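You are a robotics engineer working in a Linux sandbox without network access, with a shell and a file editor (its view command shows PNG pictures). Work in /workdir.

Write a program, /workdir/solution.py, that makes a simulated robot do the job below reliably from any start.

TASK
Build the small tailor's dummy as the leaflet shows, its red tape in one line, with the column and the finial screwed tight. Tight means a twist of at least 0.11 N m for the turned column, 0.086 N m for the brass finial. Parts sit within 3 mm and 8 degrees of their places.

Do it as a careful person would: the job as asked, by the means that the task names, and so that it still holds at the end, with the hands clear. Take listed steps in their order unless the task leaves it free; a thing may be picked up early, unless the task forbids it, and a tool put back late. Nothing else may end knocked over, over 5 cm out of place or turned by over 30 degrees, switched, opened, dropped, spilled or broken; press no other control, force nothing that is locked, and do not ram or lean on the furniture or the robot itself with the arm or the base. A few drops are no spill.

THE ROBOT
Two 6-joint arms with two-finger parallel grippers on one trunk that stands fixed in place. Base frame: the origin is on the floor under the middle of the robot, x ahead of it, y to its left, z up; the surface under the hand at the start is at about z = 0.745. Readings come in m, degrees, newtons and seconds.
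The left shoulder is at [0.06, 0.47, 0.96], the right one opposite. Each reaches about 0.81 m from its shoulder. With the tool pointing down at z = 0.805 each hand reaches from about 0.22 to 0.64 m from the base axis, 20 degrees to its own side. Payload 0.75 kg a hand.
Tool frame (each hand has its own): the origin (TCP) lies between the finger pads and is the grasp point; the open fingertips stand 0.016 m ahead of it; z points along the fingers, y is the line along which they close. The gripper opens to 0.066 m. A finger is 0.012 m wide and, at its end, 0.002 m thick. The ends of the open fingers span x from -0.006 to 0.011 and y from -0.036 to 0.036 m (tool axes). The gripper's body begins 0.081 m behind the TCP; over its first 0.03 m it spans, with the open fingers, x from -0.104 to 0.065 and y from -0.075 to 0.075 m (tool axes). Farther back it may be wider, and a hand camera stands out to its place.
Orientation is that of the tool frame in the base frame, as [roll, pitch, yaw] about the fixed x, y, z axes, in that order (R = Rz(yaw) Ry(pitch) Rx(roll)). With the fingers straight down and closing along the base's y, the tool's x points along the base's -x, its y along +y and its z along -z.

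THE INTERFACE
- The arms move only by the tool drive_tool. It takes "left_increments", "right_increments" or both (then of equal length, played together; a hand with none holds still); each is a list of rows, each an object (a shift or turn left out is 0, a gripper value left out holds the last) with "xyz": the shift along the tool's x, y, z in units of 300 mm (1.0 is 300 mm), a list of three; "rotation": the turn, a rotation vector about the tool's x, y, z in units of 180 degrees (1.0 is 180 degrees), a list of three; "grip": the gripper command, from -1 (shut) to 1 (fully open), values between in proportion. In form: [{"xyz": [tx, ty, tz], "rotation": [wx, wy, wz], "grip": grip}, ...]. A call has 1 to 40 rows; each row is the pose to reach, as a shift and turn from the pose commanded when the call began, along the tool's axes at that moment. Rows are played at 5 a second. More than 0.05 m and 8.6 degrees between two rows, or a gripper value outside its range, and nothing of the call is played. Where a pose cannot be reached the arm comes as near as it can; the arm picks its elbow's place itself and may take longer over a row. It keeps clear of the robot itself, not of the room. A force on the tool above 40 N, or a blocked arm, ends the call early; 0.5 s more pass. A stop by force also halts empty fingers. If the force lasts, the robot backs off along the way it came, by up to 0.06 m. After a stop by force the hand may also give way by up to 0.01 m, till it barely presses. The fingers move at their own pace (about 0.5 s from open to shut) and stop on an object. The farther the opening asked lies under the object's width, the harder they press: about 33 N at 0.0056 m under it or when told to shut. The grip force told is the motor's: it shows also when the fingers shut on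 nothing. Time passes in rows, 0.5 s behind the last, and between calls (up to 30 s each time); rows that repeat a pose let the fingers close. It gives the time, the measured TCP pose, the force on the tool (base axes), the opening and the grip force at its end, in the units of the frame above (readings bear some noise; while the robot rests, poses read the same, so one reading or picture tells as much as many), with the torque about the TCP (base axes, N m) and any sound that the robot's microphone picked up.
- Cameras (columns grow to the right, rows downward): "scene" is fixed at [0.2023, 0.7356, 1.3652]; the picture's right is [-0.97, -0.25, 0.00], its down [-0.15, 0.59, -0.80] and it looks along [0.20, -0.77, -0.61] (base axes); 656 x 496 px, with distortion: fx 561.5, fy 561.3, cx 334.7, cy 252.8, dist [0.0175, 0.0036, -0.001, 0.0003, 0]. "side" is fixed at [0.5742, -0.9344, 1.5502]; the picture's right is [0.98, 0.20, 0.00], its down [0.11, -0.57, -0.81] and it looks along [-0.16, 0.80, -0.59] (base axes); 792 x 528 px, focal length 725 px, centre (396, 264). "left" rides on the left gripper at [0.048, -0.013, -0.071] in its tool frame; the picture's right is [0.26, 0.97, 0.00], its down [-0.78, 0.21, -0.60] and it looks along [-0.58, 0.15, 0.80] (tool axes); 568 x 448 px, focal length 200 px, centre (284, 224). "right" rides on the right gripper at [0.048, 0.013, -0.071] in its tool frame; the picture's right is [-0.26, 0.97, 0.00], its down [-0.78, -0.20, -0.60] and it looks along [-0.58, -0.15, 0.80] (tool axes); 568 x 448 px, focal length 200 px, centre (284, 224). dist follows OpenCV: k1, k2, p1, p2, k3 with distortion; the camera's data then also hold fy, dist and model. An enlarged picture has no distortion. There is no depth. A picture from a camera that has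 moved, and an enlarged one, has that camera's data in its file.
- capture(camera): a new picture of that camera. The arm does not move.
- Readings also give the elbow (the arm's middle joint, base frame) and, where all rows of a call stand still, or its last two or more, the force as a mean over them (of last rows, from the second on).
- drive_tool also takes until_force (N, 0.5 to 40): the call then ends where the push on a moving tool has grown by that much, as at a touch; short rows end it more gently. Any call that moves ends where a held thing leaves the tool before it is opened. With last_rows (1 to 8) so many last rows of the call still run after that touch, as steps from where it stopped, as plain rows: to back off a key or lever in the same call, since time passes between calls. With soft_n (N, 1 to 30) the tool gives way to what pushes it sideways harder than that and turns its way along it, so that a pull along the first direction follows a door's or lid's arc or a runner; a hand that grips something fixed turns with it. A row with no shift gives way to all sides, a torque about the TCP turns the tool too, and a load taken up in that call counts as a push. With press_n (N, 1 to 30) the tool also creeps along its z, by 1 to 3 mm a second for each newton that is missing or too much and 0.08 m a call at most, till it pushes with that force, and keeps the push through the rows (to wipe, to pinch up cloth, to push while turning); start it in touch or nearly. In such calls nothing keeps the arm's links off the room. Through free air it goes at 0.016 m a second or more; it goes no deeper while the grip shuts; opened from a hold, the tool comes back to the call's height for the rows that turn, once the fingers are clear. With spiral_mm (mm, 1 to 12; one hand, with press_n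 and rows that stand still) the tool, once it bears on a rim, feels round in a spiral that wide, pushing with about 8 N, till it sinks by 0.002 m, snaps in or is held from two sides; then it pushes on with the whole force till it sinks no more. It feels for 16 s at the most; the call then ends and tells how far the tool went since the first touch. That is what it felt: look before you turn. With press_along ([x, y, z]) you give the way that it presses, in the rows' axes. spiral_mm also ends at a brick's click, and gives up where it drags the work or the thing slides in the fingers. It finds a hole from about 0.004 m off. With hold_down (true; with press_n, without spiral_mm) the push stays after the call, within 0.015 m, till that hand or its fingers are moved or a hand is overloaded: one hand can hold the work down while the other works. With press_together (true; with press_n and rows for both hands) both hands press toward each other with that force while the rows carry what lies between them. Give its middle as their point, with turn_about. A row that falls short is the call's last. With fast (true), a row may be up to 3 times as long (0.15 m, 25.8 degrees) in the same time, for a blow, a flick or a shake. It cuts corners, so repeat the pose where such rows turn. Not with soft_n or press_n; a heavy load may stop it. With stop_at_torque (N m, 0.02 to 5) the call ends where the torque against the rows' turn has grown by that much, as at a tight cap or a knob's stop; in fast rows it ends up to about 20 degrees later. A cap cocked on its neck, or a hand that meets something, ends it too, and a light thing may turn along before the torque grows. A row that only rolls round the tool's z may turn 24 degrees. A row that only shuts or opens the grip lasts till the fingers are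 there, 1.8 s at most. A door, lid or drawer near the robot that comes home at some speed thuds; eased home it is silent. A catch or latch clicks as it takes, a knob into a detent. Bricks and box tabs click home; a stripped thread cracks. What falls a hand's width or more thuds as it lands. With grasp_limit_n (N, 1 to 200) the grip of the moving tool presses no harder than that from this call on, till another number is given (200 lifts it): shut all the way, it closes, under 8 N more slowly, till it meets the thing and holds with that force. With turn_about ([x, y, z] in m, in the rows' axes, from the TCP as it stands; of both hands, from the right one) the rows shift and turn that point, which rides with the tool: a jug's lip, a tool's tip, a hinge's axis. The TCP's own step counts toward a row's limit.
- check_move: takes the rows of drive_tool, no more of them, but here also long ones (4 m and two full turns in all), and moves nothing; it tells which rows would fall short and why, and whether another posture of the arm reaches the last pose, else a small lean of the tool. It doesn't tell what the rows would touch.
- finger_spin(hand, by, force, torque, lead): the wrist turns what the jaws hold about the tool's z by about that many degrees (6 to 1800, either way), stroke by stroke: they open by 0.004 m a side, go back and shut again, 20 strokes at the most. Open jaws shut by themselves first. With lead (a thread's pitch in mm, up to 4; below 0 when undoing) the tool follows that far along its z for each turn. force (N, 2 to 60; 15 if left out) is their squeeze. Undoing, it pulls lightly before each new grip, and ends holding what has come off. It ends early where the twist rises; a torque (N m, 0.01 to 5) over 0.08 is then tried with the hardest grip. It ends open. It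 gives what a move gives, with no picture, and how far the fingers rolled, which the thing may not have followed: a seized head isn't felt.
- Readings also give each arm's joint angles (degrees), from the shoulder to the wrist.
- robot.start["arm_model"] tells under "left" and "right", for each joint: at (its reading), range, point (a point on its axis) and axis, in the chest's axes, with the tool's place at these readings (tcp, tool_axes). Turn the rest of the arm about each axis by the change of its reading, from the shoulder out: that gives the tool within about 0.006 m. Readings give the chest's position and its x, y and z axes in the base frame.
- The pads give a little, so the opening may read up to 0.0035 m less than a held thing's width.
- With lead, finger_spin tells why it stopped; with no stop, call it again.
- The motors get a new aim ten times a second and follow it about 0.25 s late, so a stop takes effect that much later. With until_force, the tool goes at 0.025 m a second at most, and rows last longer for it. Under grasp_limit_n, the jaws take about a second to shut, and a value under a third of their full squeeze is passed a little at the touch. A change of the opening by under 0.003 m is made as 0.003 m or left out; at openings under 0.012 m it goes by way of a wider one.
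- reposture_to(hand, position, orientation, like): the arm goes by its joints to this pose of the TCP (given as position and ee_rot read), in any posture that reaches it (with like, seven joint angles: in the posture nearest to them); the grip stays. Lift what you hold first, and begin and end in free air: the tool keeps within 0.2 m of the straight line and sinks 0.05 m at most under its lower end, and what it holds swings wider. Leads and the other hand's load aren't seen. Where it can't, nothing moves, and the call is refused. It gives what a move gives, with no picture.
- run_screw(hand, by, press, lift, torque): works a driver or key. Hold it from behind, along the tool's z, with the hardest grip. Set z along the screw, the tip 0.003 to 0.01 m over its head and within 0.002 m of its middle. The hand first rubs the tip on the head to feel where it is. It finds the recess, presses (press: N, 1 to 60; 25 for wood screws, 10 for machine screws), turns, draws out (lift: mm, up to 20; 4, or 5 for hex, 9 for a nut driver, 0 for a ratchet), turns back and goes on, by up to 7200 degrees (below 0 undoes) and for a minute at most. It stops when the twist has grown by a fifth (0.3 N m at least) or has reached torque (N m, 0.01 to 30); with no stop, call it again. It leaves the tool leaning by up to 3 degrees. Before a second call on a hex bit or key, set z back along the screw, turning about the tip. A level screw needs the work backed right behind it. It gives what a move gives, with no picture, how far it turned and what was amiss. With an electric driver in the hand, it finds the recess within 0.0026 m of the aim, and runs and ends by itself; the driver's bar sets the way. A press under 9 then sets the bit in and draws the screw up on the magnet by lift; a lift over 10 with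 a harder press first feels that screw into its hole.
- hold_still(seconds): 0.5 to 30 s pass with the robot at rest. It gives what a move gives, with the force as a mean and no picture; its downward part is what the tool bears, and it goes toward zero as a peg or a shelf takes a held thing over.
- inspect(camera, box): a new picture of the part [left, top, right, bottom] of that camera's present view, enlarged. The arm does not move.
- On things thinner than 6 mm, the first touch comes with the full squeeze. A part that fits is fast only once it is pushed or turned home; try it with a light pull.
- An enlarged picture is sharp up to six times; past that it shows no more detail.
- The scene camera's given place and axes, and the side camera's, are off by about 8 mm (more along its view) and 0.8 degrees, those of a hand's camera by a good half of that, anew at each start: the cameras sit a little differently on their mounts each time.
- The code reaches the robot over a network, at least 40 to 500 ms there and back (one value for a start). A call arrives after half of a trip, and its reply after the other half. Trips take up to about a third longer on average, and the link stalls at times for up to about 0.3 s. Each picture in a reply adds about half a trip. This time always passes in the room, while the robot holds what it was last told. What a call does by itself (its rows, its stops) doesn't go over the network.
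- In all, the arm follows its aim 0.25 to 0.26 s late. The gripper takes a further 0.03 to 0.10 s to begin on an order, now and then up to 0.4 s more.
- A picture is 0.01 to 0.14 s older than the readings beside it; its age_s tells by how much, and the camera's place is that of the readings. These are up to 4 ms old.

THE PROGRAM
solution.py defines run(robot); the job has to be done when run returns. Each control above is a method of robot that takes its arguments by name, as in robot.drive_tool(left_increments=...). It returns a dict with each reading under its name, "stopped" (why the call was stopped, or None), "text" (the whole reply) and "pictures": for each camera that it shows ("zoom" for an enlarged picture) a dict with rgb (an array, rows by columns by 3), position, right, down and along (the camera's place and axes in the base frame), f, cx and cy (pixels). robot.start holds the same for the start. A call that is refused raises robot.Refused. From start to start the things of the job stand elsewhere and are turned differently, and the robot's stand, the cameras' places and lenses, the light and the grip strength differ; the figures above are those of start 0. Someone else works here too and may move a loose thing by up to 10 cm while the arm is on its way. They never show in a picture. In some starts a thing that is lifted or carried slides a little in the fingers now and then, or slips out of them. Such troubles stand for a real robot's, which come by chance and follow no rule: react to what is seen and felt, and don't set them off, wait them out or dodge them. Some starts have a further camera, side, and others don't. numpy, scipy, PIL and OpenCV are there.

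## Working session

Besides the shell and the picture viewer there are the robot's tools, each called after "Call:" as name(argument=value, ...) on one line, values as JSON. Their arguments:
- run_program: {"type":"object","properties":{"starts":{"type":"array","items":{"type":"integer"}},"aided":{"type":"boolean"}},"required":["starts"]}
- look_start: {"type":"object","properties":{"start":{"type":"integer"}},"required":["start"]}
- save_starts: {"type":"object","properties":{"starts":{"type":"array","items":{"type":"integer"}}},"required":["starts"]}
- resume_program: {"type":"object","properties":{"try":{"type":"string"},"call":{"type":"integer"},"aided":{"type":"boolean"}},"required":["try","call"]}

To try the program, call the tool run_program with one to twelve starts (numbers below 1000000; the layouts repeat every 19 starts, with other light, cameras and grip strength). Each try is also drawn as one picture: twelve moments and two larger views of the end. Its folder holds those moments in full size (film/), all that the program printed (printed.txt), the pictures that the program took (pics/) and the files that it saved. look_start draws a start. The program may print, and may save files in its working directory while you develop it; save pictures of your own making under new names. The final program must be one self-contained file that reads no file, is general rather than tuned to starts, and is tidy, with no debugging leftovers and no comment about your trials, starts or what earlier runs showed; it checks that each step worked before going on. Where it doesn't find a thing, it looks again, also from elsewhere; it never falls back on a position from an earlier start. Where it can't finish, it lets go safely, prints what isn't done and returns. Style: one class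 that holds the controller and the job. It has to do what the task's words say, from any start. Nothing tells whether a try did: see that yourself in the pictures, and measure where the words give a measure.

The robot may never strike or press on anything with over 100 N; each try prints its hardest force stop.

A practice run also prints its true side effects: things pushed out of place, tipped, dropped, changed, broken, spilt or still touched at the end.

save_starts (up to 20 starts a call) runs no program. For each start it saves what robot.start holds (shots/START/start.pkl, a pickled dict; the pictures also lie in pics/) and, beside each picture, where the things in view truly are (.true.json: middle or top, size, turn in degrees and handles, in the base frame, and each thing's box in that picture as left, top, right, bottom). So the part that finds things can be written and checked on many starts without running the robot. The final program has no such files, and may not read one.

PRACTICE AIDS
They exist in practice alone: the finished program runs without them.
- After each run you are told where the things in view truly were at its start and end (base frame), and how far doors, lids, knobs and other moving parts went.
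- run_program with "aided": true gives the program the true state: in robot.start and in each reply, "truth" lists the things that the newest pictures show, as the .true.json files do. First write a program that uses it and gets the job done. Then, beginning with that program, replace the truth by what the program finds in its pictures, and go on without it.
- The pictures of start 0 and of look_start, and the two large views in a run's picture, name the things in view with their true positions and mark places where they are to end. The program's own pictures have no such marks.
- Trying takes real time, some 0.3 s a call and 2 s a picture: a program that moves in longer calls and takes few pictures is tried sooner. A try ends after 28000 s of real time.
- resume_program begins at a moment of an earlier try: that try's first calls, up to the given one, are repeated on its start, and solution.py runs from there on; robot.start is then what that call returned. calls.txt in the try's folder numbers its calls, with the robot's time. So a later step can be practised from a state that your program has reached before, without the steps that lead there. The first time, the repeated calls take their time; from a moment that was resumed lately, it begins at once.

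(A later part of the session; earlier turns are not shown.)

```bash
cd /workdir; cat src/b_vision.py
```

```text
# ------------------------------------------------------------------------ parts

CLOTH, WOOD, LINEN, RED, BRASS, BROWN, STEEL, BLACK, GREEN, BLUE = range(10)
UNLIKE, ANYTHING = -1, -2


def shape(rings, tenon=None, hollow=False):
    """A part as a stack of elliptic rings about the dummy's axis, its tape toward -y.

    A ring is its height, half length, half width and middle in y (mm), and the
    material up to the next ring. A tenon is its half length, half width and height.
    """
    rings = np.array(rings, float)
    sizes, materials = rings[:, :4] * MM, rings[:-1, 4].astype(int)
    tenon = None if tenon is None else np.array(tenon) * MM
    top = sizes[:, 0].max()
    return SimpleNamespace(rings=sizes, materials=materials, tenon=tenon, hollow=hollow,
                           taped=LINEN in materials, radius=sizes[:, 1].max(), top=top,
                           height=top + (0 if tenon is None else tenon[2]))


def turned(rings, hollow=False):
    return shape([(z, r, r, 0, material) for z, r, material in rings], hollow=hollow)


SHAPES = {
    'foot': turned([(0, 0, BLACK), (0, 65.3, BLACK), (8.2, 66, BLACK), (10.4, 64.9, BLACK),
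                    (22.2, 17, BLACK), (22.2, 4, STEEL), (28.5, 4, STEEL), (29.8, 3.2, STEEL),
                    (29.8, 0, STEEL)]),
    'column': turned([(0, 0, BROWN), (0, 16.8, BROWN), (12.4, 16.7, BROWN), (17.8, 11, BROWN),
                      (31.8, 13.4, BROWN), (47, 10.4, BROWN), (55, 14.9, BROWN), (55, 4.5, STEEL),
                      (78.5, 4.5, STEEL), (80, 3.3, STEEL), (80, 0, STEEL)]),
    'collar': turned([(0, 5.1, BRASS), (0, 21.1, BRASS), (10, 21, BRASS), (10, 5.1, BRASS),
                      (6, 5.1, BRASS)], hollow=True),
    'hip': shape([(0, 0, 0, 0, WOOD), (0, 42.4, 26.5, 1, LINEN), (9, 43.5, 27.3, 1, LINEN),
                  (18.1, 43.6, 27.7, 1, BLACK), (21.4, 43.6, 27.6, 1, LINEN),
                  (30, 42.5, 26.9, 1, LINEN), (38, 40.3, 26.2, 1, LINEN),
                  (45, 38.5, 25, 1, WOOD), (45, 0, 0, 0, WOOD)], tenon=(12, 6.5, 10)),
    'waist': shape([(0, 0, 0, 0, WOOD), (0, 38.5, 25, 1, LINEN), (8, 36, 24.1, 0.7, LINEN),
                    (16, 32.9, 22.8, 0.3, LINEN), (21.2, 32.4, 22.3, 0.1, GREEN),
                    (24.6, 32.2, 22.2, -0.1, LINEN), (33, 32.7, 22.9, -0.7, LINEN),
                    (40, 34, 23.5, -1, WOOD), (40, 0, 0, 0, WOOD)], tenon=(12, 6.5, 10)),
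    'chest': shape([(0, 0, 0, 0, WOOD), (0, 34, 23.5, -1, LINEN), (10, 36, 24.4, -1.3, LINEN),
                    (20.2, 38.9, 27.7, -3, BLUE), (23.5, 39.4, 27.7, -3, LINEN),
                    (31, 40.1, 27.5, -2.8, LINEN), (37, 41, 27, -2, WOOD), (37, 0, 0, 0, WOOD)],
                   tenon=(12, 6.5, 10)),
    'shoulder': shape([(0, 0, 0, 0, WOOD), (0, 41, 27, -2, LINEN), (8, 43.5, 25.2, -1.2, LINEN),
                       (16, 45.6, 22.1, -0.2, LINEN), (24, 45.3, 19.1, 0.6, LINEN),
                       (28, 45, 17.7, 0.9, LINEN), (30, 42.9, 17.3, 0.8, LINEN),
                       (34, 34.5, 16.6, 0.8, LINEN), (39, 22.7, 15.8, 0.5, LINEN),
                       (43, 16.4, 15, 0, WOOD), (43, 0, 0, 0, WOOD)], tenon=(7, 4.5, 10)),
    'neck': shape([(0, 0, 0, 0, WOOD), (0, 16.5, 15, 0, LINEN), (7, 14.9, 14.4, 0, LINEN),
                   (14, 14.1, 14.1, 0, LINEN), (22, 13.9, 13.9, 0, WOOD), (22, 2.9, 2.9, 0, STEEL),
                   (36.8, 2.9, 2.9, 0, STEEL), (38, 2, 2, 0, STEEL), (38, 0, 0, 0, STEEL)]),
    'disc': turned([(0, 3.3, BROWN), (0, 15.4, BROWN), (9.5, 15.2, BROWN), (9.5, 3.3, BROWN),
                    (6, 3.3, BROWN)], hollow=True),
    'finial': turned([(0, 0, BRASS), (0, 9.1, BRASS), (4.8, 9.1, BRASS), (8, 11.9, BRASS),
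                      (17.5, 11.9, BRASS), (22, 9.6, BRASS), (26, 6.6, BRASS), (29, 1.5, BRASS),
                      (29, 0, BRASS)]),
}
ORDER = list(SHAPES)
# What each part is mounted on, and how many mm above that part's underside it sits.
SEATS = {'column': ('foot', 22.2), 'collar': ('column', 55), 'hip': ('column', 65),
         'waist': ('hip', 45), 'chest': ('waist', 40), 'shoulder': ('chest', 37),
         'neck': ('shoulder', 43), 'disc': ('neck', 22), 'finial': ('neck', 31.5)}
# The threads: how far above its seat a part rests before it is turned, and when it is tight (N m).
THREADS = {'column': SimpleNamespace(lead_in=5 * MM, pitch=1.25 * MM, tight=0.11),
           'finial': SimpleNamespace(lead_in=5.3 * MM, pitch=1.0 * MM, tight=0.086)}
# The leaflet's board, from the middle of its lower edge: it leans away along x.
BOARD = np.array([(0.134 * up, y, 0.265 * up) for up in np.linspace(0, 1, 30)
                  for y in np.linspace(-0.21, 0.21, 43)])
TAPE_HALF_WIDTH = 1.8 * MM


def middle(name):
    return np.array([0, 0, SHAPES[name].height / 2])


def extent(name):
    """The radius of a ball about a part's middle that holds it."""
    rings = SHAPES[name].rings
    return np.hypot(rings[:, 0] - SHAPES[name].height / 2, rings[:, 1]).max()


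def surface(rings, band, part, angle):
    """Points part way up a band between two rings, with the ways round and up."""
    rise = rings[band + 1] - rings[band]
    z, a, b, y = np.moveaxis(rings[band] + rise * part[..., None], -1, 0)
    dz, da, db, dy = np.moveaxis(rise, -1, 0)
    c, s = np.cos(angle), np.sin(angle)
    return (np.stack([a * c, y + b * s, z], -1),
            unit(np.stack([-(a + 1e-6) * s, (b + 1e-6) * c, 0 * z], -1)),
            unit(np.stack([da * c, dy + db * s, dz], -1)))


def facing(rings, band, part, angle, eye):
    points, around, up = surface(rings, *np.broadcast_arrays(band, part, angle))
    return np.sum(unit(np.cross(around, up)) * unit(eye - points), -1)


def skin(name, step):
    """Points all over a part, about a step apart, with their normals and materials."""
    part, rows = SHAPES[name], []
    for band, (low, high) in enumerate(zip(part.rings, part.rings[1:])):
        levels = math.ceil(np.linalg.norm((high - low)[:2]) / step)
        for level in (np.arange(levels) + 0.5) / levels:
            count = math.ceil(math.pi * (low + (high - low) * level)[1:3].sum() / step)
            rows += [(band, level, 2 * math.pi * i / count) for i in range(count)]
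    band, level, angle = np.array(rows).T
    points, around, up = surface(part.rings, band.astype(int), level, angle)
    return points, unit(np.cross(around, up)), part.materials[band.astype(int)]


def resting_poses(name, lying):
    """The ways in which a part stands or lies on the table, its middle over the origin."""
    if not lying:
        oval = SHAPES[name].tenon is not None
        return [frame(rot_z(k * math.pi / 12), (0, 0, TABLE_Z)) for k in range(12 if oval else 1)]
    points = skin(name, 4 * MM)[0]
    axes = min((rot_x(angle * DEG) for angle in range(70, 111)),
               key=lambda turn: (points.mean(0) - points).dot(turn[2]).max())
    pose = frame(axes, [*-axes[:2] @ middle(name), TABLE_Z - points.dot(axes[2]).min()])
    return [frame(rot_z(k * math.pi / 12)) @ pose for k in range(24)]


def upright(pose):
    return lean(pose) < 20 * DEG


def on_table(pose, slide, turn):
    """The deviations of a resting part that may have slid (mm) and turned (degrees)."""
    if upright(pose):
        return spread((slide, slide, 0.1), (0.2, 0.2, turn))
    return spread(np.hypot(slide * np.linalg.norm(pose[:2, :3], axis=0), 0.7), max(turn, 3))


def contains(name, points, margin=0.3 * MM):
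    part = SHAPES[name]
    rings = part.rings[1:3] if part.hollow else part.rings[1:-1]
    x, y, z = np.moveaxis(points, -1, 0)
    heights = rings[:, 0] + np.arange(len(rings)) * 1e-7
    a, b, offset = (np.interp(z, heights, rings[:, i]) for i in (1, 2, 3))
    inside = (x / (a - margin)) ** 2 + ((y - offset) / (b - margin)) ** 2 < 1
    inside &= (z > margin) & (z < part.top - margin)
    if part.tenon is not None:
        a, b, height = part.tenon + MM
        inside |= (abs(x) < a) & (abs(y) < b) & (z > part.top) & (z < part.top + height)
    return inside


def hidden_by(name, points, eye):
    """Which points a part hides from an eye, all in that part's frame."""
    radius, rays = extent(name) + 5 * MM, unit(eye - points)
    closest = np.sum((middle(name) - points) * rays, -1)
    near = np.linalg.norm(points + rays * closest[:, None] - middle(name), axis=1) < radius
    near &= (closest > -radius) & (closest < np.linalg.norm(eye - points, axis=1))
    steps = np.append(np.arange(1, 12, 1.5) * MM, np.arange(12 * MM, 2 * radius, 3 * MM))
    march = np.maximum(closest[near] - radius, 0)[:, None] + steps
    near[near] = contains(name, points[near, None] + rays[near, None] * march[..., None]).any(1)
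    return near


def part_outline(name, eye, step):
    """The edges that a part shows to an eye.

    Each row is a point, the way along the edge, the way to its inner side, and the
    materials on the inner and the outer side.
    """
    part, rows = SHAPES[name], []
    rings, materials = part.rings, part.materials

    def add(band, level, angle, upright, side, inner, outer):
        band, level, angle = np.broadcast_arrays(band, level, angle)
        points, around, up = surface(rings, band, level, angle)
        across = (np.cross(around, up) if outer == UNLIKE else around) if upright else up
        rows.append(np.column_stack([points, up if upright else around, across * side,
                                     np.tile([inner, outer], (len(points), 1))]))

    for k in range(1, len(materials)):
        count = int(np.clip(math.pi * rings[k, 1:3].sum() / step, 10, 90))
        angle = (np.arange(count) + 0.5) * 2 * math.pi / count
        below, above = facing(rings, k - 1, 1.0, angle, eye), facing(rings, k, 0.0, angle, eye)
        both = angle[(below > 0.1) & (above > 0.1)]
        before, after = rings[k] - rings[k - 1], rings[k + 1] - rings[k]
        if materials[k] != materials[k - 1]:
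            add(k, 0.0, both, False, 1, materials[k], materials[k - 1])
        if part.hollow and k == 3:
            add(k - 1, 1.0, angle[below > 0.1], False, -1, materials[k], ANYTHING)
        elif before[1] * after[0] > before[0] * after[1]:
            add(k, 0.0, angle[(below <= 0) & (above > 0)], False, 1, materials[k], UNLIKE)
            add(k - 1, 1.0, angle[(below > 0) & (above <= 0)], False, -1, materials[k - 1], UNLIKE)
    grid = np.linspace(0, 2 * math.pi, 49)
    for k, rise in enumerate(np.diff(rings, axis=0)):
        if rise[0] < 0.3 * MM:
            continue
        count = max(1, round(math.hypot(rise[0], rise[1]) / step))
        level = (np.arange(count) + 0.5) / count
        front = facing(rings, k, level[:, None], grid, eye)
        i, j = np.nonzero(front[:, :-1] * front[:, 1:] < 0)
        angle = grid[j] + grid[1] * front[i, j] / (front[i, j] - front[i, j + 1])
        add(k, level[i], angle, True, -1, materials[k], UNLIKE)
        for side in (-1, 1) if materials[k] == LINEN else ():
            angle = side * TAPE_HALF_WIDTH / (rings[k, 1] + rise[1] * level) - math.pi / 2
            seen = facing(rings, k, level, angle, eye) > 0.25
            add(k, level[seen], angle[seen], True, -side, RED, LINEN)
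    rows = np.concatenate(rows)
    return rows[~hidden_by(name, rows[:, :3], eye)]


def finger_outline(gap):
    """The edges of both fingers as the hand's own camera sees them, in the tool frame."""
    corners = np.array([[14.04, 15.41, -14], [8.78, 0.07, 16],
                        [-1.42, -0.16, 15.43], [-12.17, 2.87, -14]]) * MM + [0, gap / 2, 0]
    rows = []
    for k, (first, last, count) in enumerate([(0.1, 0.95, 16), (0.25, 0.8, 8), (0.05, 0.7, 12)]):
        along = corners[k + 1] - corners[k]
        for level, side in itertools.product(np.linspace(first, last, count), (-1, 1)):
            point = corners[k] + along * level
            vectors = np.array([point, unit(along), unit(corners.mean(0) - point)]) * [1, side, 1]
            rows.append([*vectors.ravel(), BLACK, UNLIKE])
    return np.array(rows)


# ----------------------------------------------------------------------- grasps

# Per part, in mm: the height at which the pads take it, how far the fingertips
# reach below that, and its width there across y and, for a tenon, across x.
HOLDS = {'foot': (26.7, 3.2, 8), 'column': (55, 7, 30), 'collar': (5.7, 4.2, 42),
         'hip': (50.5, 4.2, 13, 24), 'waist': (45.5, 4.2, 13, 24), 'chest': (42.5, 4.2, 13, 24),
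         'shoulder': (48.5, 4.2, 9, 14), 'neck': (15, 8, 28, 28), 'disc': (5.6, 4.1, 31),
         'finial': (13, 8, 24)}
LYING_HOLDS = {'column': [(69, 7, 9), (31, 7, 27)], 'hip': [(54.5, 5, 24)], 'waist': [(49.5, 5, 24)],
               'chest': [(46.5, 5, 24)], 'shoulder': [(52.5, 5, 14)], 'neck': [(15, 7, 28)],
               'finial': [(14, 6, 24)]}
PAD = np.array([(3 + side * (9 - z / 5), 0, z) for z in range(-14, 17, 2)
                for side in np.linspace(-1, 1, 7)]) * MM


def grasps(name, pose, tilts):
    """Ways to take a resting part with the jaws level, each as a tool pose in its frame."""
    if upright(pose):
        height, depth, *widths = np.array(HOLDS[name]) * MM
        yaws = heading(pose[:, 0]) + np.arange(16) * math.pi / 8
        holds = [(yaw, height, depth, widths[k // 4 % len(widths)]) for k, yaw in enumerate(yaws)
                 if k % 4 == 0 or not SHAPES[name].taped]
    else:
        holds = [(heading(pose[:, 2]) + k * math.pi, *np.array(hold) * MM)
                 for hold in LYING_HOLDS.get(name, []) for k in (0, 1)]
    for tilt, (yaw, height, depth, width) in itertools.product(tilts, holds):
        axes = rot_z(yaw) @ rot_y(tilt * DEG) @ DOWN
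        pad = PAD @ axes.T
        lowest = pad[:, 2].min()
        touch = np.append(pad[pad[:, 2] < lowest + 2 * depth, :2].mean(0), lowest + depth)
        if name in THREADS and tilt == 0:
            touch[:2] = 0
        tool = inverse(pose) @ frame(axes, apply(pose, [0, 0, height]) - touch)
        if upright(pose) or not contains(name, apply(tool, PAD + [0, width / 2 + 2 * MM, 0])).any():
            yield SimpleNamespace(tool=tool, width=width, tilt=tilt, opening=width + 0.018)


# --------------------------------------------------------------------- pictures

# Per material: the colour under the light that shows the cloth in its own, and
# the spread of redness, blueness and brightness.
COLOURS = np.array([
    (92, 108, 90, 0.04, 0.035, 0.36), (215, 172, 105, 0.06, 0.09, 0.25),
    (175, 168, 142, 0.035, 0.06, 0.45), (130, 22, 20, 0.35, 0.25, 0.4),
    (165, 135, 42, 0.07, 0.22, 0.5), (68, 42, 28, 0.14, 0.1, 0.45),
    (175, 175, 170, 0.04, 0.05, 0.45), (30, 29, 28, 0.045, 0.065, 0.55),
    (25, 90, 35, 0.25, 0.25, 0.4), (28, 45, 130, 0.2, 0.3, 0.4)], np.float32)


def colour_features(rgb):
    red, green, blue = np.moveaxis(np.log(np.maximum(rgb, 0) + 12), -1, 0)
    return np.stack([red - green, blue - green, green], -1)


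def material_odds(rgb):
    """For every pixel the probability of each material."""
    offsets = (colour_features(rgb)[..., None, :] - colour_features(COLOURS[:, :3])) / COLOURS[:, 3:]
    density = (1 + np.sum(offsets ** 2, -1) / 6) ** -4.5 / COLOURS[:, 3:].prod(1)
    return density / (density.sum(-1, keepdims=True) + 0.05)


def picture_pose(picture):
    axes = np.column_stack([picture['right'], picture['down'], picture['along']])
    return frame(Rotation.from_matrix(axes).as_matrix(), picture['position'])


def picture_lens(picture):
    return np.array([picture['f'], picture['cx'] - 0.5, picture['cy'] - 0.5])


def project(lens, points):
    return points[..., :2] / np.maximum(points[..., 2:], 1e-3) * lens[0] + lens[1:]


def on_plane(lens, camera, pixels, height):
    """Where the rays of pixels meet a level plane; far off if they never do."""
    flat = (np.asarray(pixels) - lens[1:]) / lens[0]
    rays = np.concatenate([flat, np.ones_like(flat[..., :1])], -1) @ camera[:3, :3].T
    return camera[:3, 3] + rays * (height - camera[2, 3]) / np.minimum(rays[..., 2:], -1e-3)


def white_balance(picture):
    """Gains that give the table's cloth its own colour."""
    rows, columns = np.mgrid[2:picture['rgb'].shape[0]:4, 2:picture['rgb'].shape[1]:4]
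    x, y, _ = on_plane(picture_lens(picture), picture_pose(picture),
                       np.stack([columns, rows], -1), TABLE_Z).transpose(2, 0, 1)
    on_table = (x > 0.28) & (x < 0.58) & (y > -0.35) & (y < 0.6)
    colours = picture['rgb'][rows, columns][on_table].astype(np.float32)
    colours = colours[(colours[:, 1] > 55) & (colours[:, 1] < 165)]
    return COLOURS[CLOTH, :3] / np.median(colours, 0) if len(colours) > 50 else np.ones(3, np.float32)


def edge_pixels(view, pose, outline):
    """The pixels of an outline and the normals there that point to the inner side."""
    points = apply(pose, outline[:, :3])
    pixels = project(view.lens, points)
    along, inward = (project(view.lens, points + outline[:, i:i + 3] @ pose[:3, :3].T * 1e-4) - pixels
                     for i in (3, 6))
    normals = unit(along[:, ::-1] * [-1, 1])
    return pixels, normals * np.sign(np.sum(normals * inward, 1, keepdims=True))


def in_picture(view, pixels, margin=1):
    return np.all((pixels > margin) & (pixels < np.array(view.image.shape[1::-1]) - 1 - margin), -1)


def slide_outline(view, pose, outline, reach):
    """Turns a pose about the camera, by up to so many pixels, to where its outline fits best."""
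    odds = material_odds(cv2.resize(view.image, None, fx=1 / 3, fy=1 / 3,
                                    interpolation=cv2.INTER_AREA))
    outline = outline[outline[:, 10] == UNLIKE]
    pixels, normals = edge_pixels(view, pose, outline)
    steps = int(reach / 3) + 1
    pad = ((2 * steps + 3,) * 2,) * 2
    maps = {int(material): (np.pad(odds[..., int(material)], pad),
                            np.pad(1 - odds[..., int(material)], pad))
            for material in set(outline[:, 9])}
    score = np.zeros((2 * steps + 1,) * 2, np.float32)
    nearness = np.exp(-np.linspace(-0.6, 0.6, len(score)) ** 2)
    usable = in_picture(view, pixels, -3 * steps)
    for pixel, normal, material in zip(pixels[usable], normals[usable], outline[usable, 9]):
        sides = np.round((pixel + [4 * normal, -4 * normal] - 1) / 3).astype(int) + steps + 3
        inner, outer = (chart[v:v + len(score), u:u + len(score)]
                        for chart, (u, v) in zip(maps[int(material)], sides))
        score += inner * outer
    score = cv2.GaussianBlur(score, (0, 0), 0.8) * np.outer(nearness, nearness)
    best = np.unravel_index(np.argmax(score), score.shape)
    centre = apply(pose, outline[:, :3].mean(0))
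    moved = centre + np.append((np.array(best[::-1]) - steps) * 3 * centre[2] / view.lens[0], 0)
    return from_vector([0, 0, 0, *np.cross(unit(centre), unit(moved))]) @ pose


def find_edges(view, outline, pixels, normals, reach):
    """Looks along each normal for a step between the right materials."""
    steps = np.arange(-reach - 5, reach + 6, dtype=np.float32)
    lines = (pixels[:, None] + normals[:, None] * steps[:, None]).astype(np.float32)
    colours = cv2.remap(view.image, lines[..., 0], lines[..., 1], cv2.INTER_LINEAR)
    odds, index, visible = material_odds(colours), np.arange(len(outline)), in_picture(view, lines)
    inner = odds[index, :, outline[:, 9].astype(int)]
    outer = np.select([outline[:, 10:] == UNLIKE, outline[:, 10:] == ANYTHING], [1 - inner, 1],
                      odds[index, :, outline[:, 10].astype(int)])
    slope = np.pad(np.linalg.norm(colours[:, 2:] - colours[:, :-2], axis=-1), ((0, 0), (1, 1)))

    def at(values, *offsets):
        return np.max([values[:, 5 + offset:len(steps) - 5 + offset] for offset in offsets], 0)

    score = at(inner, 2, 3, 5) * at(outer, -2, -3, -5)
    score *= np.clip(at(slope, 0) / 15, 0, 1) * (at(visible, 3) & at(visible, -3))
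    score *= at(slope, 0) >= at(slope, -2, -1, 1, 2)
    best = np.argmax(score * np.exp(-(steps[5:-5] / reach) ** 2), 1)
    before, peak, after = (slope[index, best + k] for k in (4, 5, 6))
    fraction = np.clip((before - after) / (2 * (before - 2 * peak + after) - 1e-9), -0.5, 0.5)
    covered = (odds[index, best + 2, BLACK] > 0.5) & (outline[:, 10] == UNLIKE)
    return pixels + normals * (steps[best + 5] + fraction)[:, None], score[index, best] > 0.4, covered


def fit_outline(view, outline_at, expected, covariance, reach):
    """Fits a pose in the camera's frame to the picture, or gives None.

    The result holds the pose, the curvature and slope of the picture's cost there,
    and how many edge points, and what share of them, were found where they belong.
    """
    pose, prior = expected, np.linalg.inv(covariance)
    outline = outline_at(pose)
    if np.sum(outline[:, 10] == UNLIKE) < 8:
        return None
    if reach > 12:
        pose = slide_outline(view, pose, outline, reach)
    for span in (14, 8, 5, 3, 3) if reach > 7 else (7, 4, 3):
        outline = outline_at(pose)
        if len(outline) < 8:
            return None
        pixels, normals = edge_pixels(view, pose, outline)
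        targets, found, covered = find_edges(view, outline, pixels, normals, span)
        found &= ~covered | (span <= 5)
        if found.sum() < 8:
            return None
        for scale in np.maximum(span / np.array([2.5, 4, 5.5, 7]), 0.6):
            points = apply(pose, outline[:, :3])
            misses = np.sum(normals * (project(view.lens, points) - targets), 1)
            slopes = np.column_stack([normals, -np.sum(normals * points[:, :2], 1) / points[:, 2]])
            slopes = slopes * (view.lens[0] / points[:, 2:]) @ pose[:3, :3]
            jacobian = np.hstack([slopes, np.cross(outline[:, :3], slopes)])
            weighted = jacobian.T * found / (1 + (misses / scale) ** 2) ** 2 / (2 * scale) ** 2
            curvature, slope = weighted @ jacobian, weighted @ misses
            step = -np.linalg.solve(curvature + prior, slope + prior @ between(expected, pose))
            pose = pose @ from_vector(step)
    good = found & (abs(misses) < 1.5)
    return SimpleNamespace(pose=pose, curvature=curvature, slope=slope + curvature @ step,
                           count=good.sum(), share=good.sum() / max(in_picture(view, pixels).sum(), 1),
                           outline=outline, good=good, pixels=pixels)


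def odds_at(view, pixels, materials):
    """The probabilities of materials at some pixels; none outside the picture."""
    if view.odds is None:
        view.odds = material_odds(view.image)
    u, v = np.moveaxis(np.clip(pixels + 0.5, 0, np.array(view.image.shape[1::-1]) - 1).astype(int), -1, 0)
    return view.odds[v, u, materials] * in_picture(view, pixels, 0)


def likeness(view, camera, name, pose, shifts):
    """For each shift of a pose, how much the picture looks like the part there, on the cloth."""
    points, normals, materials = skin(name, extent(name) / 5)
    points = apply(inverse(camera), apply(pose, points) + shifts[:, None])
    pixels = project(view.lens, points)
    front = -np.sum(unit(points) * (normals @ pose[:3, :3].T @ camera[:3, :3]), -1)
    front *= front > 0.25
    inside = np.sum(front * odds_at(view, pixels, materials), 1) / (front.sum(1) + 1e-9)
    angles = np.arange(16) * math.pi / 8
    ways = np.column_stack([np.cos(angles), np.sin(angles)])
    rim = np.take_along_axis(pixels, np.argmax(pixels @ ways.T, 1)[..., None], 1)
    rim += ways * (2 + 0.15 * extent(name) * view.lens[0] / np.maximum(points[:, :1, 2:], 0.02))
    return inside * np.sqrt(odds_at(view, rim, CLOTH).mean(1))


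def sightings(view, camera, name, lying, places, hidden):
    """The most likely resting poses of a part at some places, well apart and the best first."""
    poses, found = resting_poses(name, lying), []
    cross = 0.4 * extent(name) * np.array([[0, 0, 0], [1, 0, 0], [-1, 0, 0], [0, 1, 0], [0, -1, 0]])
    points = apply(inverse(camera), apply(poses[0], middle(name)) + places[:, None] + cross)
    pixels = project(view.lens, points)
    alike = sum(odds_at(view, pixels, kind) for kind in set(SHAPES[name].materials)).mean(1) > 0.35
    places = places[alike][~hidden(points[alike, 0])]
    if len(places):
        scores = np.array([likeness(view, camera, name, pose, places) for pose in poses])
        while len(found) < 5 and scores.max() > 0.25:
            turn, place = np.unravel_index(np.argmax(scores), scores.shape)
            found.append(shift(*places[place]) @ poses[turn])
            scores[:, np.linalg.norm(places - places[place], axis=1) < extent(name)] = 0
    return found


def leaflet_votes(view, camera, stands):
    """For some places and turns of the leaflet, how well paper and cloth lie where they should."""
    edge = np.linspace(-0.2, 0.2, 9)
    paper = [(0.004, y, 0.008) for y in edge] + [(z / 2, y, z) for y in (-0.2, 0.2) for z in (0.03, 0.06)]
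    cloth = [(-0.008, y, 0) for y in edge] + [(x, y, 0) for y in (-0.22, 0.22) for x in (-0.005, 0.005)]
    points = np.array(paper + cloth) @ stands[:, :3, :3].transpose(0, 2, 1) + stands[:, None, :3, 3]
    pixels = project(view.lens, apply(inverse(camera), points))
    white = odds_at(view, pixels, STEEL) + odds_at(view, pixels, LINEN)
    return (white - odds_at(view, pixels, CLOTH)) @ np.repeat([1, -1], [len(paper), len(cloth)])


def tape_votes(view, name, pose, turns, hidden):
    """For turns of a part about its axis, how much red rather than linen lies where its tape is."""
    part = SHAPES[name]
    low, high = part.rings[1, 0], part.top
    heights = low + (high - low) * np.linspace(0.1, 0.9, 9)
    band = np.searchsorted(part.rings[:, 0], heights) - 1
    level = (heights - part.rings[band, 0]) / np.diff(part.rings[:, 0])[band]
    across = np.linspace(-1, 1, 5 if part.tenon is None else 15) * (0.1 if part.tenon is None else 0.2)
    grid = np.broadcast_arrays(band[:, None], level[:, None], turns[:, None, None] + across - math.pi / 2)
    points = apply(pose, surface(part.rings, *grid)[0])
    pixels = project(view.lens, points)
    seen = (facing(part.rings, *grid, inverse(pose)[:3, 3]) > 0.25).all(-1)
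    seen &= ~hidden(points[:, :, len(across) // 2].reshape(-1, 3)).reshape(seen.shape)
    red, linen = odds_at(view, pixels, RED), odds_at(view, pixels, LINEN)
    return np.sum(seen * (np.minimum(red.sum(-1) / 3, 1) - linen.min(-1)), 1)
```

```bash
cd /workdir; cat src/c_filter.py
```

```text
# -------------------------------------------------------------------- the robot

BACK_OFF, LIFT = 0.055, 0.03
TILTS = (0, 15, -15, 30, -30, 42, -42, 54, -54)
FLEX = spread(0.5, 0.1)
TABLE = np.mgrid[0.17:0.76:0.005, -0.5:0.75:0.005, 0:1].reshape(3, -1).T
# Where the hands' cameras are pointed in turn to see the whole table.
SURVEY = [('left', 0.42, 0.18), ('left', 0.55, 0.42), ('left', 0.3, 0.55),
          ('right', 0.36, 0.08), ('right', 0.55, -0.05), ('right', 0.36, -0.3)]
# Shifts (mm) and turns (degrees) with which a part that catches is offered again.
NUDGES = [(0, 0, 0), (0, 0, 0), (1.2, 0, 2), (-1.2, 0, -2), (0, 1.2, -2), (0, -1.2, 2)]
BUILDER, HELPER = 'left', 'right'


class Trouble(Exception):
    """A step did not work."""


class DummyBuilder:
    """Knows where everything is, moves the arms and does the job."""

    def __init__(self, robot):
        self.robot, self.reply = robot, robot.start
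        pictures = robot.start['pictures']
        self.fixed_cameras = [camera for camera in ('scene', 'side') if camera in pictures]
        self.lens = {camera: picture_lens(p) for camera, p in pictures.items()}
        self.size = {camera: np.array(p['rgb'].shape[1::-1]) for camera, p in pictures.items()}
        self.gains = {camera: white_balance(p) for camera, p in pictures.items()}
        self.cloud = {name: skin(name, 5 * MM)[0] for name in SHAPES}
        self.leaflet = np.mgrid[0.55:0.56, -0.2:0.56:0.01, TABLE_Z:1.02:0.01].reshape(3, -1).T
        self.tape, self.built, self.site = {}, [], None

        # Every frame hangs on a parent and has six error states; an arm has nine more.
        frames = [*SIDE, *(camera + ' camera' for camera in pictures), *SHAPES]
        self.slot = {name: np.arange(6 * i, 6 * i + 6) for i, name in enumerate(frames)}
        for i, hand in enumerate(SIDE):
            self.slot[hand + ' arm'] = 6 * len(frames) + np.arange(9 * i, 9 * i + 9)
        self.state = np.zeros(6 * len(frames) + 18)
        self.covariance = np.zeros((len(self.state),) * 2)
        self.parent, self.offset = {}, {}
        self.joints, self.command, self.extra_lag = {}, {}, {}
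        for hand in SIDE:
            self.attach(hand, None, self.tool_reading(hand), FLEX)
            self.loosen(hand + ' arm', np.append(np.array([1.2, 0.6, 0.6, 2.5, 2.5, 2.5]) * DEG,
                                                 [4.5 * MM] * 3))
            self.attach(hand + ' camera', hand,
                        inverse(self.offset[hand]) @ picture_pose(pictures[hand]), spread(4, 0.45))
            self.joints[hand] = solve_arm(hand, self.offset[hand])
            self.command[hand] = None
            self.extra_lag[hand] = np.zeros((2, 6))
        for camera in self.fixed_cameras:
            self.attach(camera + ' camera', None, picture_pose(pictures[camera]),
                        spread((7, 7, 12), 0.7))

    # ---- the filter

    def attach(self, name, parent, offset, deviations):
        """Starts a frame's estimate afresh, at an offset from its parent."""
        slot = self.slot[name]
        self.parent[name], self.offset[name] = parent, offset
        self.state[slot] = self.covariance[slot] = self.covariance[:, slot] = 0
        self.loosen(name, deviations)

    def hand_over(self, name, parent, deviations):
        self.attach(name, parent, inverse(self.pose(parent)) @ self.pose(name), deviations)

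    def loosen(self, name, deviations):
        self.covariance[self.slot[name], self.slot[name]] += deviations ** 2

    def redefine(self, name, change):
        """Moves a frame within its body and keeps what is known about it."""
        slot, axes = self.slot[name], np.kron(np.eye(2), change[:3, :3].T)
        self.offset[name] = self.offset[name] @ from_vector(self.state[slot]) @ change
        self.state[slot] = 0
        self.covariance[slot] = axes @ self.covariance[slot]
        self.covariance[:, slot] = self.covariance[:, slot] @ axes.T

    def forget(self, name):
        """Gives up a part's place, and those of the parts that were built on it."""
        lost = self.built[self.built.index(name):] if name in self.built else []
        self.built = [part for part in self.built if part not in lost]
        for part in [part for part in self.parts() if {name, *lost} & set(self.chain(part))]:
            del self.parent[part]

    def chain(self, name):
        return [] if name is None else [name, *self.chain(self.parent[name])]

    def parts(self):
        return [name for name in SHAPES if name in self.parent]

    def pose(self, name, state=None):
        """The best estimate of a frame in the base frame."""
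        if name is None:
            return np.eye(4)
        state = self.state if state is None else state
        pose = self.offset[name] @ from_vector(state[self.slot[name]])
        if name not in SIDE:
            return self.pose(self.parent[name], state) @ pose
        errors, joints = state[self.slot[name + ' arm']], self.joints[name]
        return (shift(*errors[6:]) @ forward(name, joints + errors[:6])
                @ inverse(forward(name, joints)) @ pose)

    def relative(self, observer, name, state=None):
        """A frame's pose from another frame, and how it changes with the states."""
        state = self.state if state is None else state
        frames = set(self.chain(observer)) ^ set(self.chain(name))
        frames |= {hand + ' arm' for hand in frames & set(SIDE)}
        pose = inverse(self.pose(observer, state)) @ self.pose(name, state)
        jacobian = np.zeros((6, len(state)))
        for index in itertools.chain(*(self.slot[key] for key in frames)):
            nudged = state.copy()
            nudged[index] += 1e-4
            change = inverse(self.pose(observer, nudged) @ pose) @ self.pose(name, nudged)
            jacobian[:, index] = np.append(change[:3, 3], change[[2, 0, 1], [1, 2, 0]]) * 1e4
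        return pose, jacobian

    def doubt(self, observer, name):
        """The standard deviations of a frame's pose as seen from another."""
        jacobian = self.relative(observer, name)[1]
        return np.sqrt(np.diag(jacobian @ self.covariance @ jacobian.T))

    def fuse(self, observer, name, fit, floor):
        """Takes in a fitted outline, trusting it no further than the floor's covariance."""
        limit = np.linalg.inv(floor)
        damping = limit @ np.linalg.inv(fit.curvature + limit)
        curvature, slope = damping @ fit.curvature, damping @ fit.slope
        change = np.zeros_like(self.state)
        for _ in range(2):
            pose, jacobian = self.relative(observer, name, self.state + change)
            cross = self.covariance @ jacobian.T
            gain = cross @ np.linalg.inv(np.eye(6) + curvature @ jacobian @ cross)
            change = -gain @ (curvature @ (between(fit.pose, pose) - jacobian @ change) + slope)
        self.state += change
        self.covariance -= gain @ curvature @ cross.T
        self.covariance = (self.covariance + self.covariance.T) / 2

    def tool_reading(self, hand):
        turn = Rotation.from_euler('xyz', self.reply[hand + '_ee_rot'], degrees=True)
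        return frame(turn.as_matrix(), self.reply[hand + '_position'])

    def tool_moved(self, hand, reading):
        """Takes a new reading of a tool; what was known of the arm's flex fades with the way."""
        way, slot = between(self.offset[hand], reading), self.slot[hand]
        kept = math.exp(-np.linalg.norm(way[:3]) / 0.25 - np.linalg.norm(way[3:]) / 0.8)
        self.state[slot] *= kept
        self.covariance[slot] *= kept
        self.covariance[:, slot] *= kept
        self.loosen(hand, FLEX * math.sqrt(1 - kept ** 2))
        self.offset[hand], self.joints[hand] = reading, solve_arm(hand, reading)

    def call(self, control, **arguments):
        """Uses a control that moves or waits, and takes in its readings."""
        try:
            self.reply = getattr(self.robot, control)(**arguments)
        except self.robot.Refused as refusal:
            raise Trouble(f'{control} was refused: {refusal}') from refusal
        for hand in SIDE:
            self.tool_moved(hand, self.tool_reading(hand))
        return self.reply

    def gap(self, hand):
        return self.reply[hand + '_finger_gap']

    # ---- looking

    def view(self, camera, box=None):
        """A new picture, whole or of a box, with its colours evened out."""
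        box = (0, 0, *self.size[camera]) if box is None else box
        picture = self.robot.inspect(camera=camera, box=[int(v) for v in box])['pictures']['zoom']
        if camera in SIDE:
            self.tool_moved(camera, picture_pose(picture) @ inverse(self.offset[camera + ' camera']))
        image = cv2.GaussianBlur(picture['rgb'].astype(np.float32), (0, 0), 0.7) * self.gains[camera]
        return SimpleNamespace(camera=camera, eye=camera + ' camera', image=image,
                               lens=picture_lens(picture), odds=None)

    def close_up(self, camera, points, margin):
        """An enlarged picture of points with a margin round them, or None if out of sight."""
        local, size = apply(inverse(self.pose(camera + ' camera')), points), self.size[camera]
        pixels = project(self.lens[camera], local)
        seen = (local[:, 2] > 0.02) & np.all((pixels > 0) & (pixels < size), 1)
        if seen.mean() < 0.4:
            return None
        low, high = pixels[seen].min(0), pixels[seen].max(0)
        room = (high - low) * 1.5 + 2 * margin * self.lens[camera][0] / local[seen, 2].mean()
        span = size * np.clip((room / size).max(), 1 / 6, 1)
        corner = np.clip((low + high - span) / 2, 0, size - span)
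        return self.view(camera, (*corner, *(corner + span)))

    def hider(self, eye, name=None):
        """A function that tells which points, in a camera's frame, arms or other parts hide."""
        camera = self.pose(eye)
        others = {other: inverse(self.pose(other)) @ camera for other in self.parts() if other != name}
        arms = [self.true_arm(hand, self.joints[hand], self.gap(hand)) for hand in SIDE]

        def hidden(points):
            mask = np.zeros(len(points), bool)
            for _, centres, radii in arms:
                mask |= behind_balls(apply(camera, points), camera[:3, 3], centres, 0.8 * radii)
            for other, pose in others.items():
                mask |= hidden_by(other, apply(pose, points), pose[:3, 3])
            return mask
        return hidden

    def outline_function(self, view, name):
        """Gives for a pose in the camera's frame the edges that should be in sight."""
        if name in SIDE:
            return lambda pose: finger_outline(self.gap(name))
        hidden = self.hider(view.eye, name)

        def outline_at(pose):
            eye = inverse(pose)[:3, 3]
            outline = part_outline(name, eye, max(7 * np.linalg.norm(eye) / view.lens[0], MM))
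            outline = outline[(outline[:, 9] != RED) | self.tape_known(name)]
            return outline[~hidden(apply(pose, outline[:, :3]))]
        return outline_at

    def fit(self, view, name, within=None):
        """Fits a part, or a hand's fingers, near where it is expected; None if it isn't there."""
        expected, jacobian = self.relative(view.eye, name)
        centre = np.zeros(3) if name in SIDE else middle(name)
        ray = apply(expected, centre)
        distance, along = np.linalg.norm(ray), unit(ray) @ expected[:3, :3]
        pivot = np.eye(6)
        pivot[:3, 3:] = np.cross(centre, np.eye(3)).T
        floor = np.diag(spread(0.12 + 0.25 * distance / view.lens[0] / MM, 0.8) ** 2)
        floor[:3, :3] += np.outer(along, along) * (0.015 * distance) ** 2
        floor = pivot @ floor @ pivot.T
        covariance = jacobian @ self.covariance @ jacobian.T
        across = np.eye(3) - np.outer(along, along)
        sideways = math.sqrt(np.linalg.eigvalsh(across @ covariance[:3, :3] @ across)[-1])
        reach = min((within or 3.5 * sideways) * view.lens[0] / ray[2] + 2, 150)
        fit = fit_outline(view, self.outline_function(view, name), expected, covariance + floor, reach)
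        if fit is not None:
            miss = between(expected, fit.pose)
            fit.surprise, fit.floor = miss @ np.linalg.solve(covariance + floor, miss), floor
        return fit

    def measure(self, view, name, within=None, share=0.55):
        fit = self.fit(view, name, within)
        if fit is None or fit.count < 22 or fit.share < share or fit.surprise > 30:
            return False
        self.fuse(view.eye, name, fit, fit.floor)
        if name in self.tape:
            self.read_tape(view, name, fit.pose)
        return True

    def tape_known(self, name):
        if name not in self.tape:
            return True
        votes = self.tape[name]
        aside = abs(wrap(np.linspace(0, 2 * math.pi, len(votes), endpoint=False))) > 20 * DEG
        return votes[0] > votes[aside].max() + 3

    def read_tape(self, view, name, pose):
        """Adds what a picture shows of a part's tape, and turns its frame to agree."""
        known, votes = self.tape_known(name), self.tape[name]
        turns = np.linspace(0, 2 * math.pi, len(votes), endpoint=False)
        votes += tape_votes(view, name, pose, turns, self.hider(view.eye, name))
        nearness = np.exp(-(wrap(turns - turns[:, None]) / 0.15) ** 2)
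        best = np.argmax(nearness @ votes)
        if votes[best] < votes[0] + 0.5 or known and nearness[0, best] > 0.01:
            return
        centre = shift(y=SHAPES[name].rings[1:-1, 3].mean())
        self.redefine(name, centre @ frame(rot_z(turns[best])) @ inverse(centre))
        self.loosen(name, spread((0.5, 1, 0), (0, 0, 4)))
        self.tape[name] = np.roll(votes, -best)

    def look(self, name, cameras):
        """Measures a part with each of these cameras; gives those that saw it."""
        saw = []
        for camera in cameras:
            margin = 3 * self.doubt(camera + ' camera', name)[:3].max() + 3 * MM
            view = self.close_up(camera, apply(self.pose(name), self.cloud[name]), margin)
            if view is not None and self.measure(view, name):
                saw.append(camera)
        return saw

    def look_at_fingers(self, hand):
        size = self.size[hand]
        return self.measure(self.view(hand, (*size / 4, *size * 3 / 4)), hand)
```

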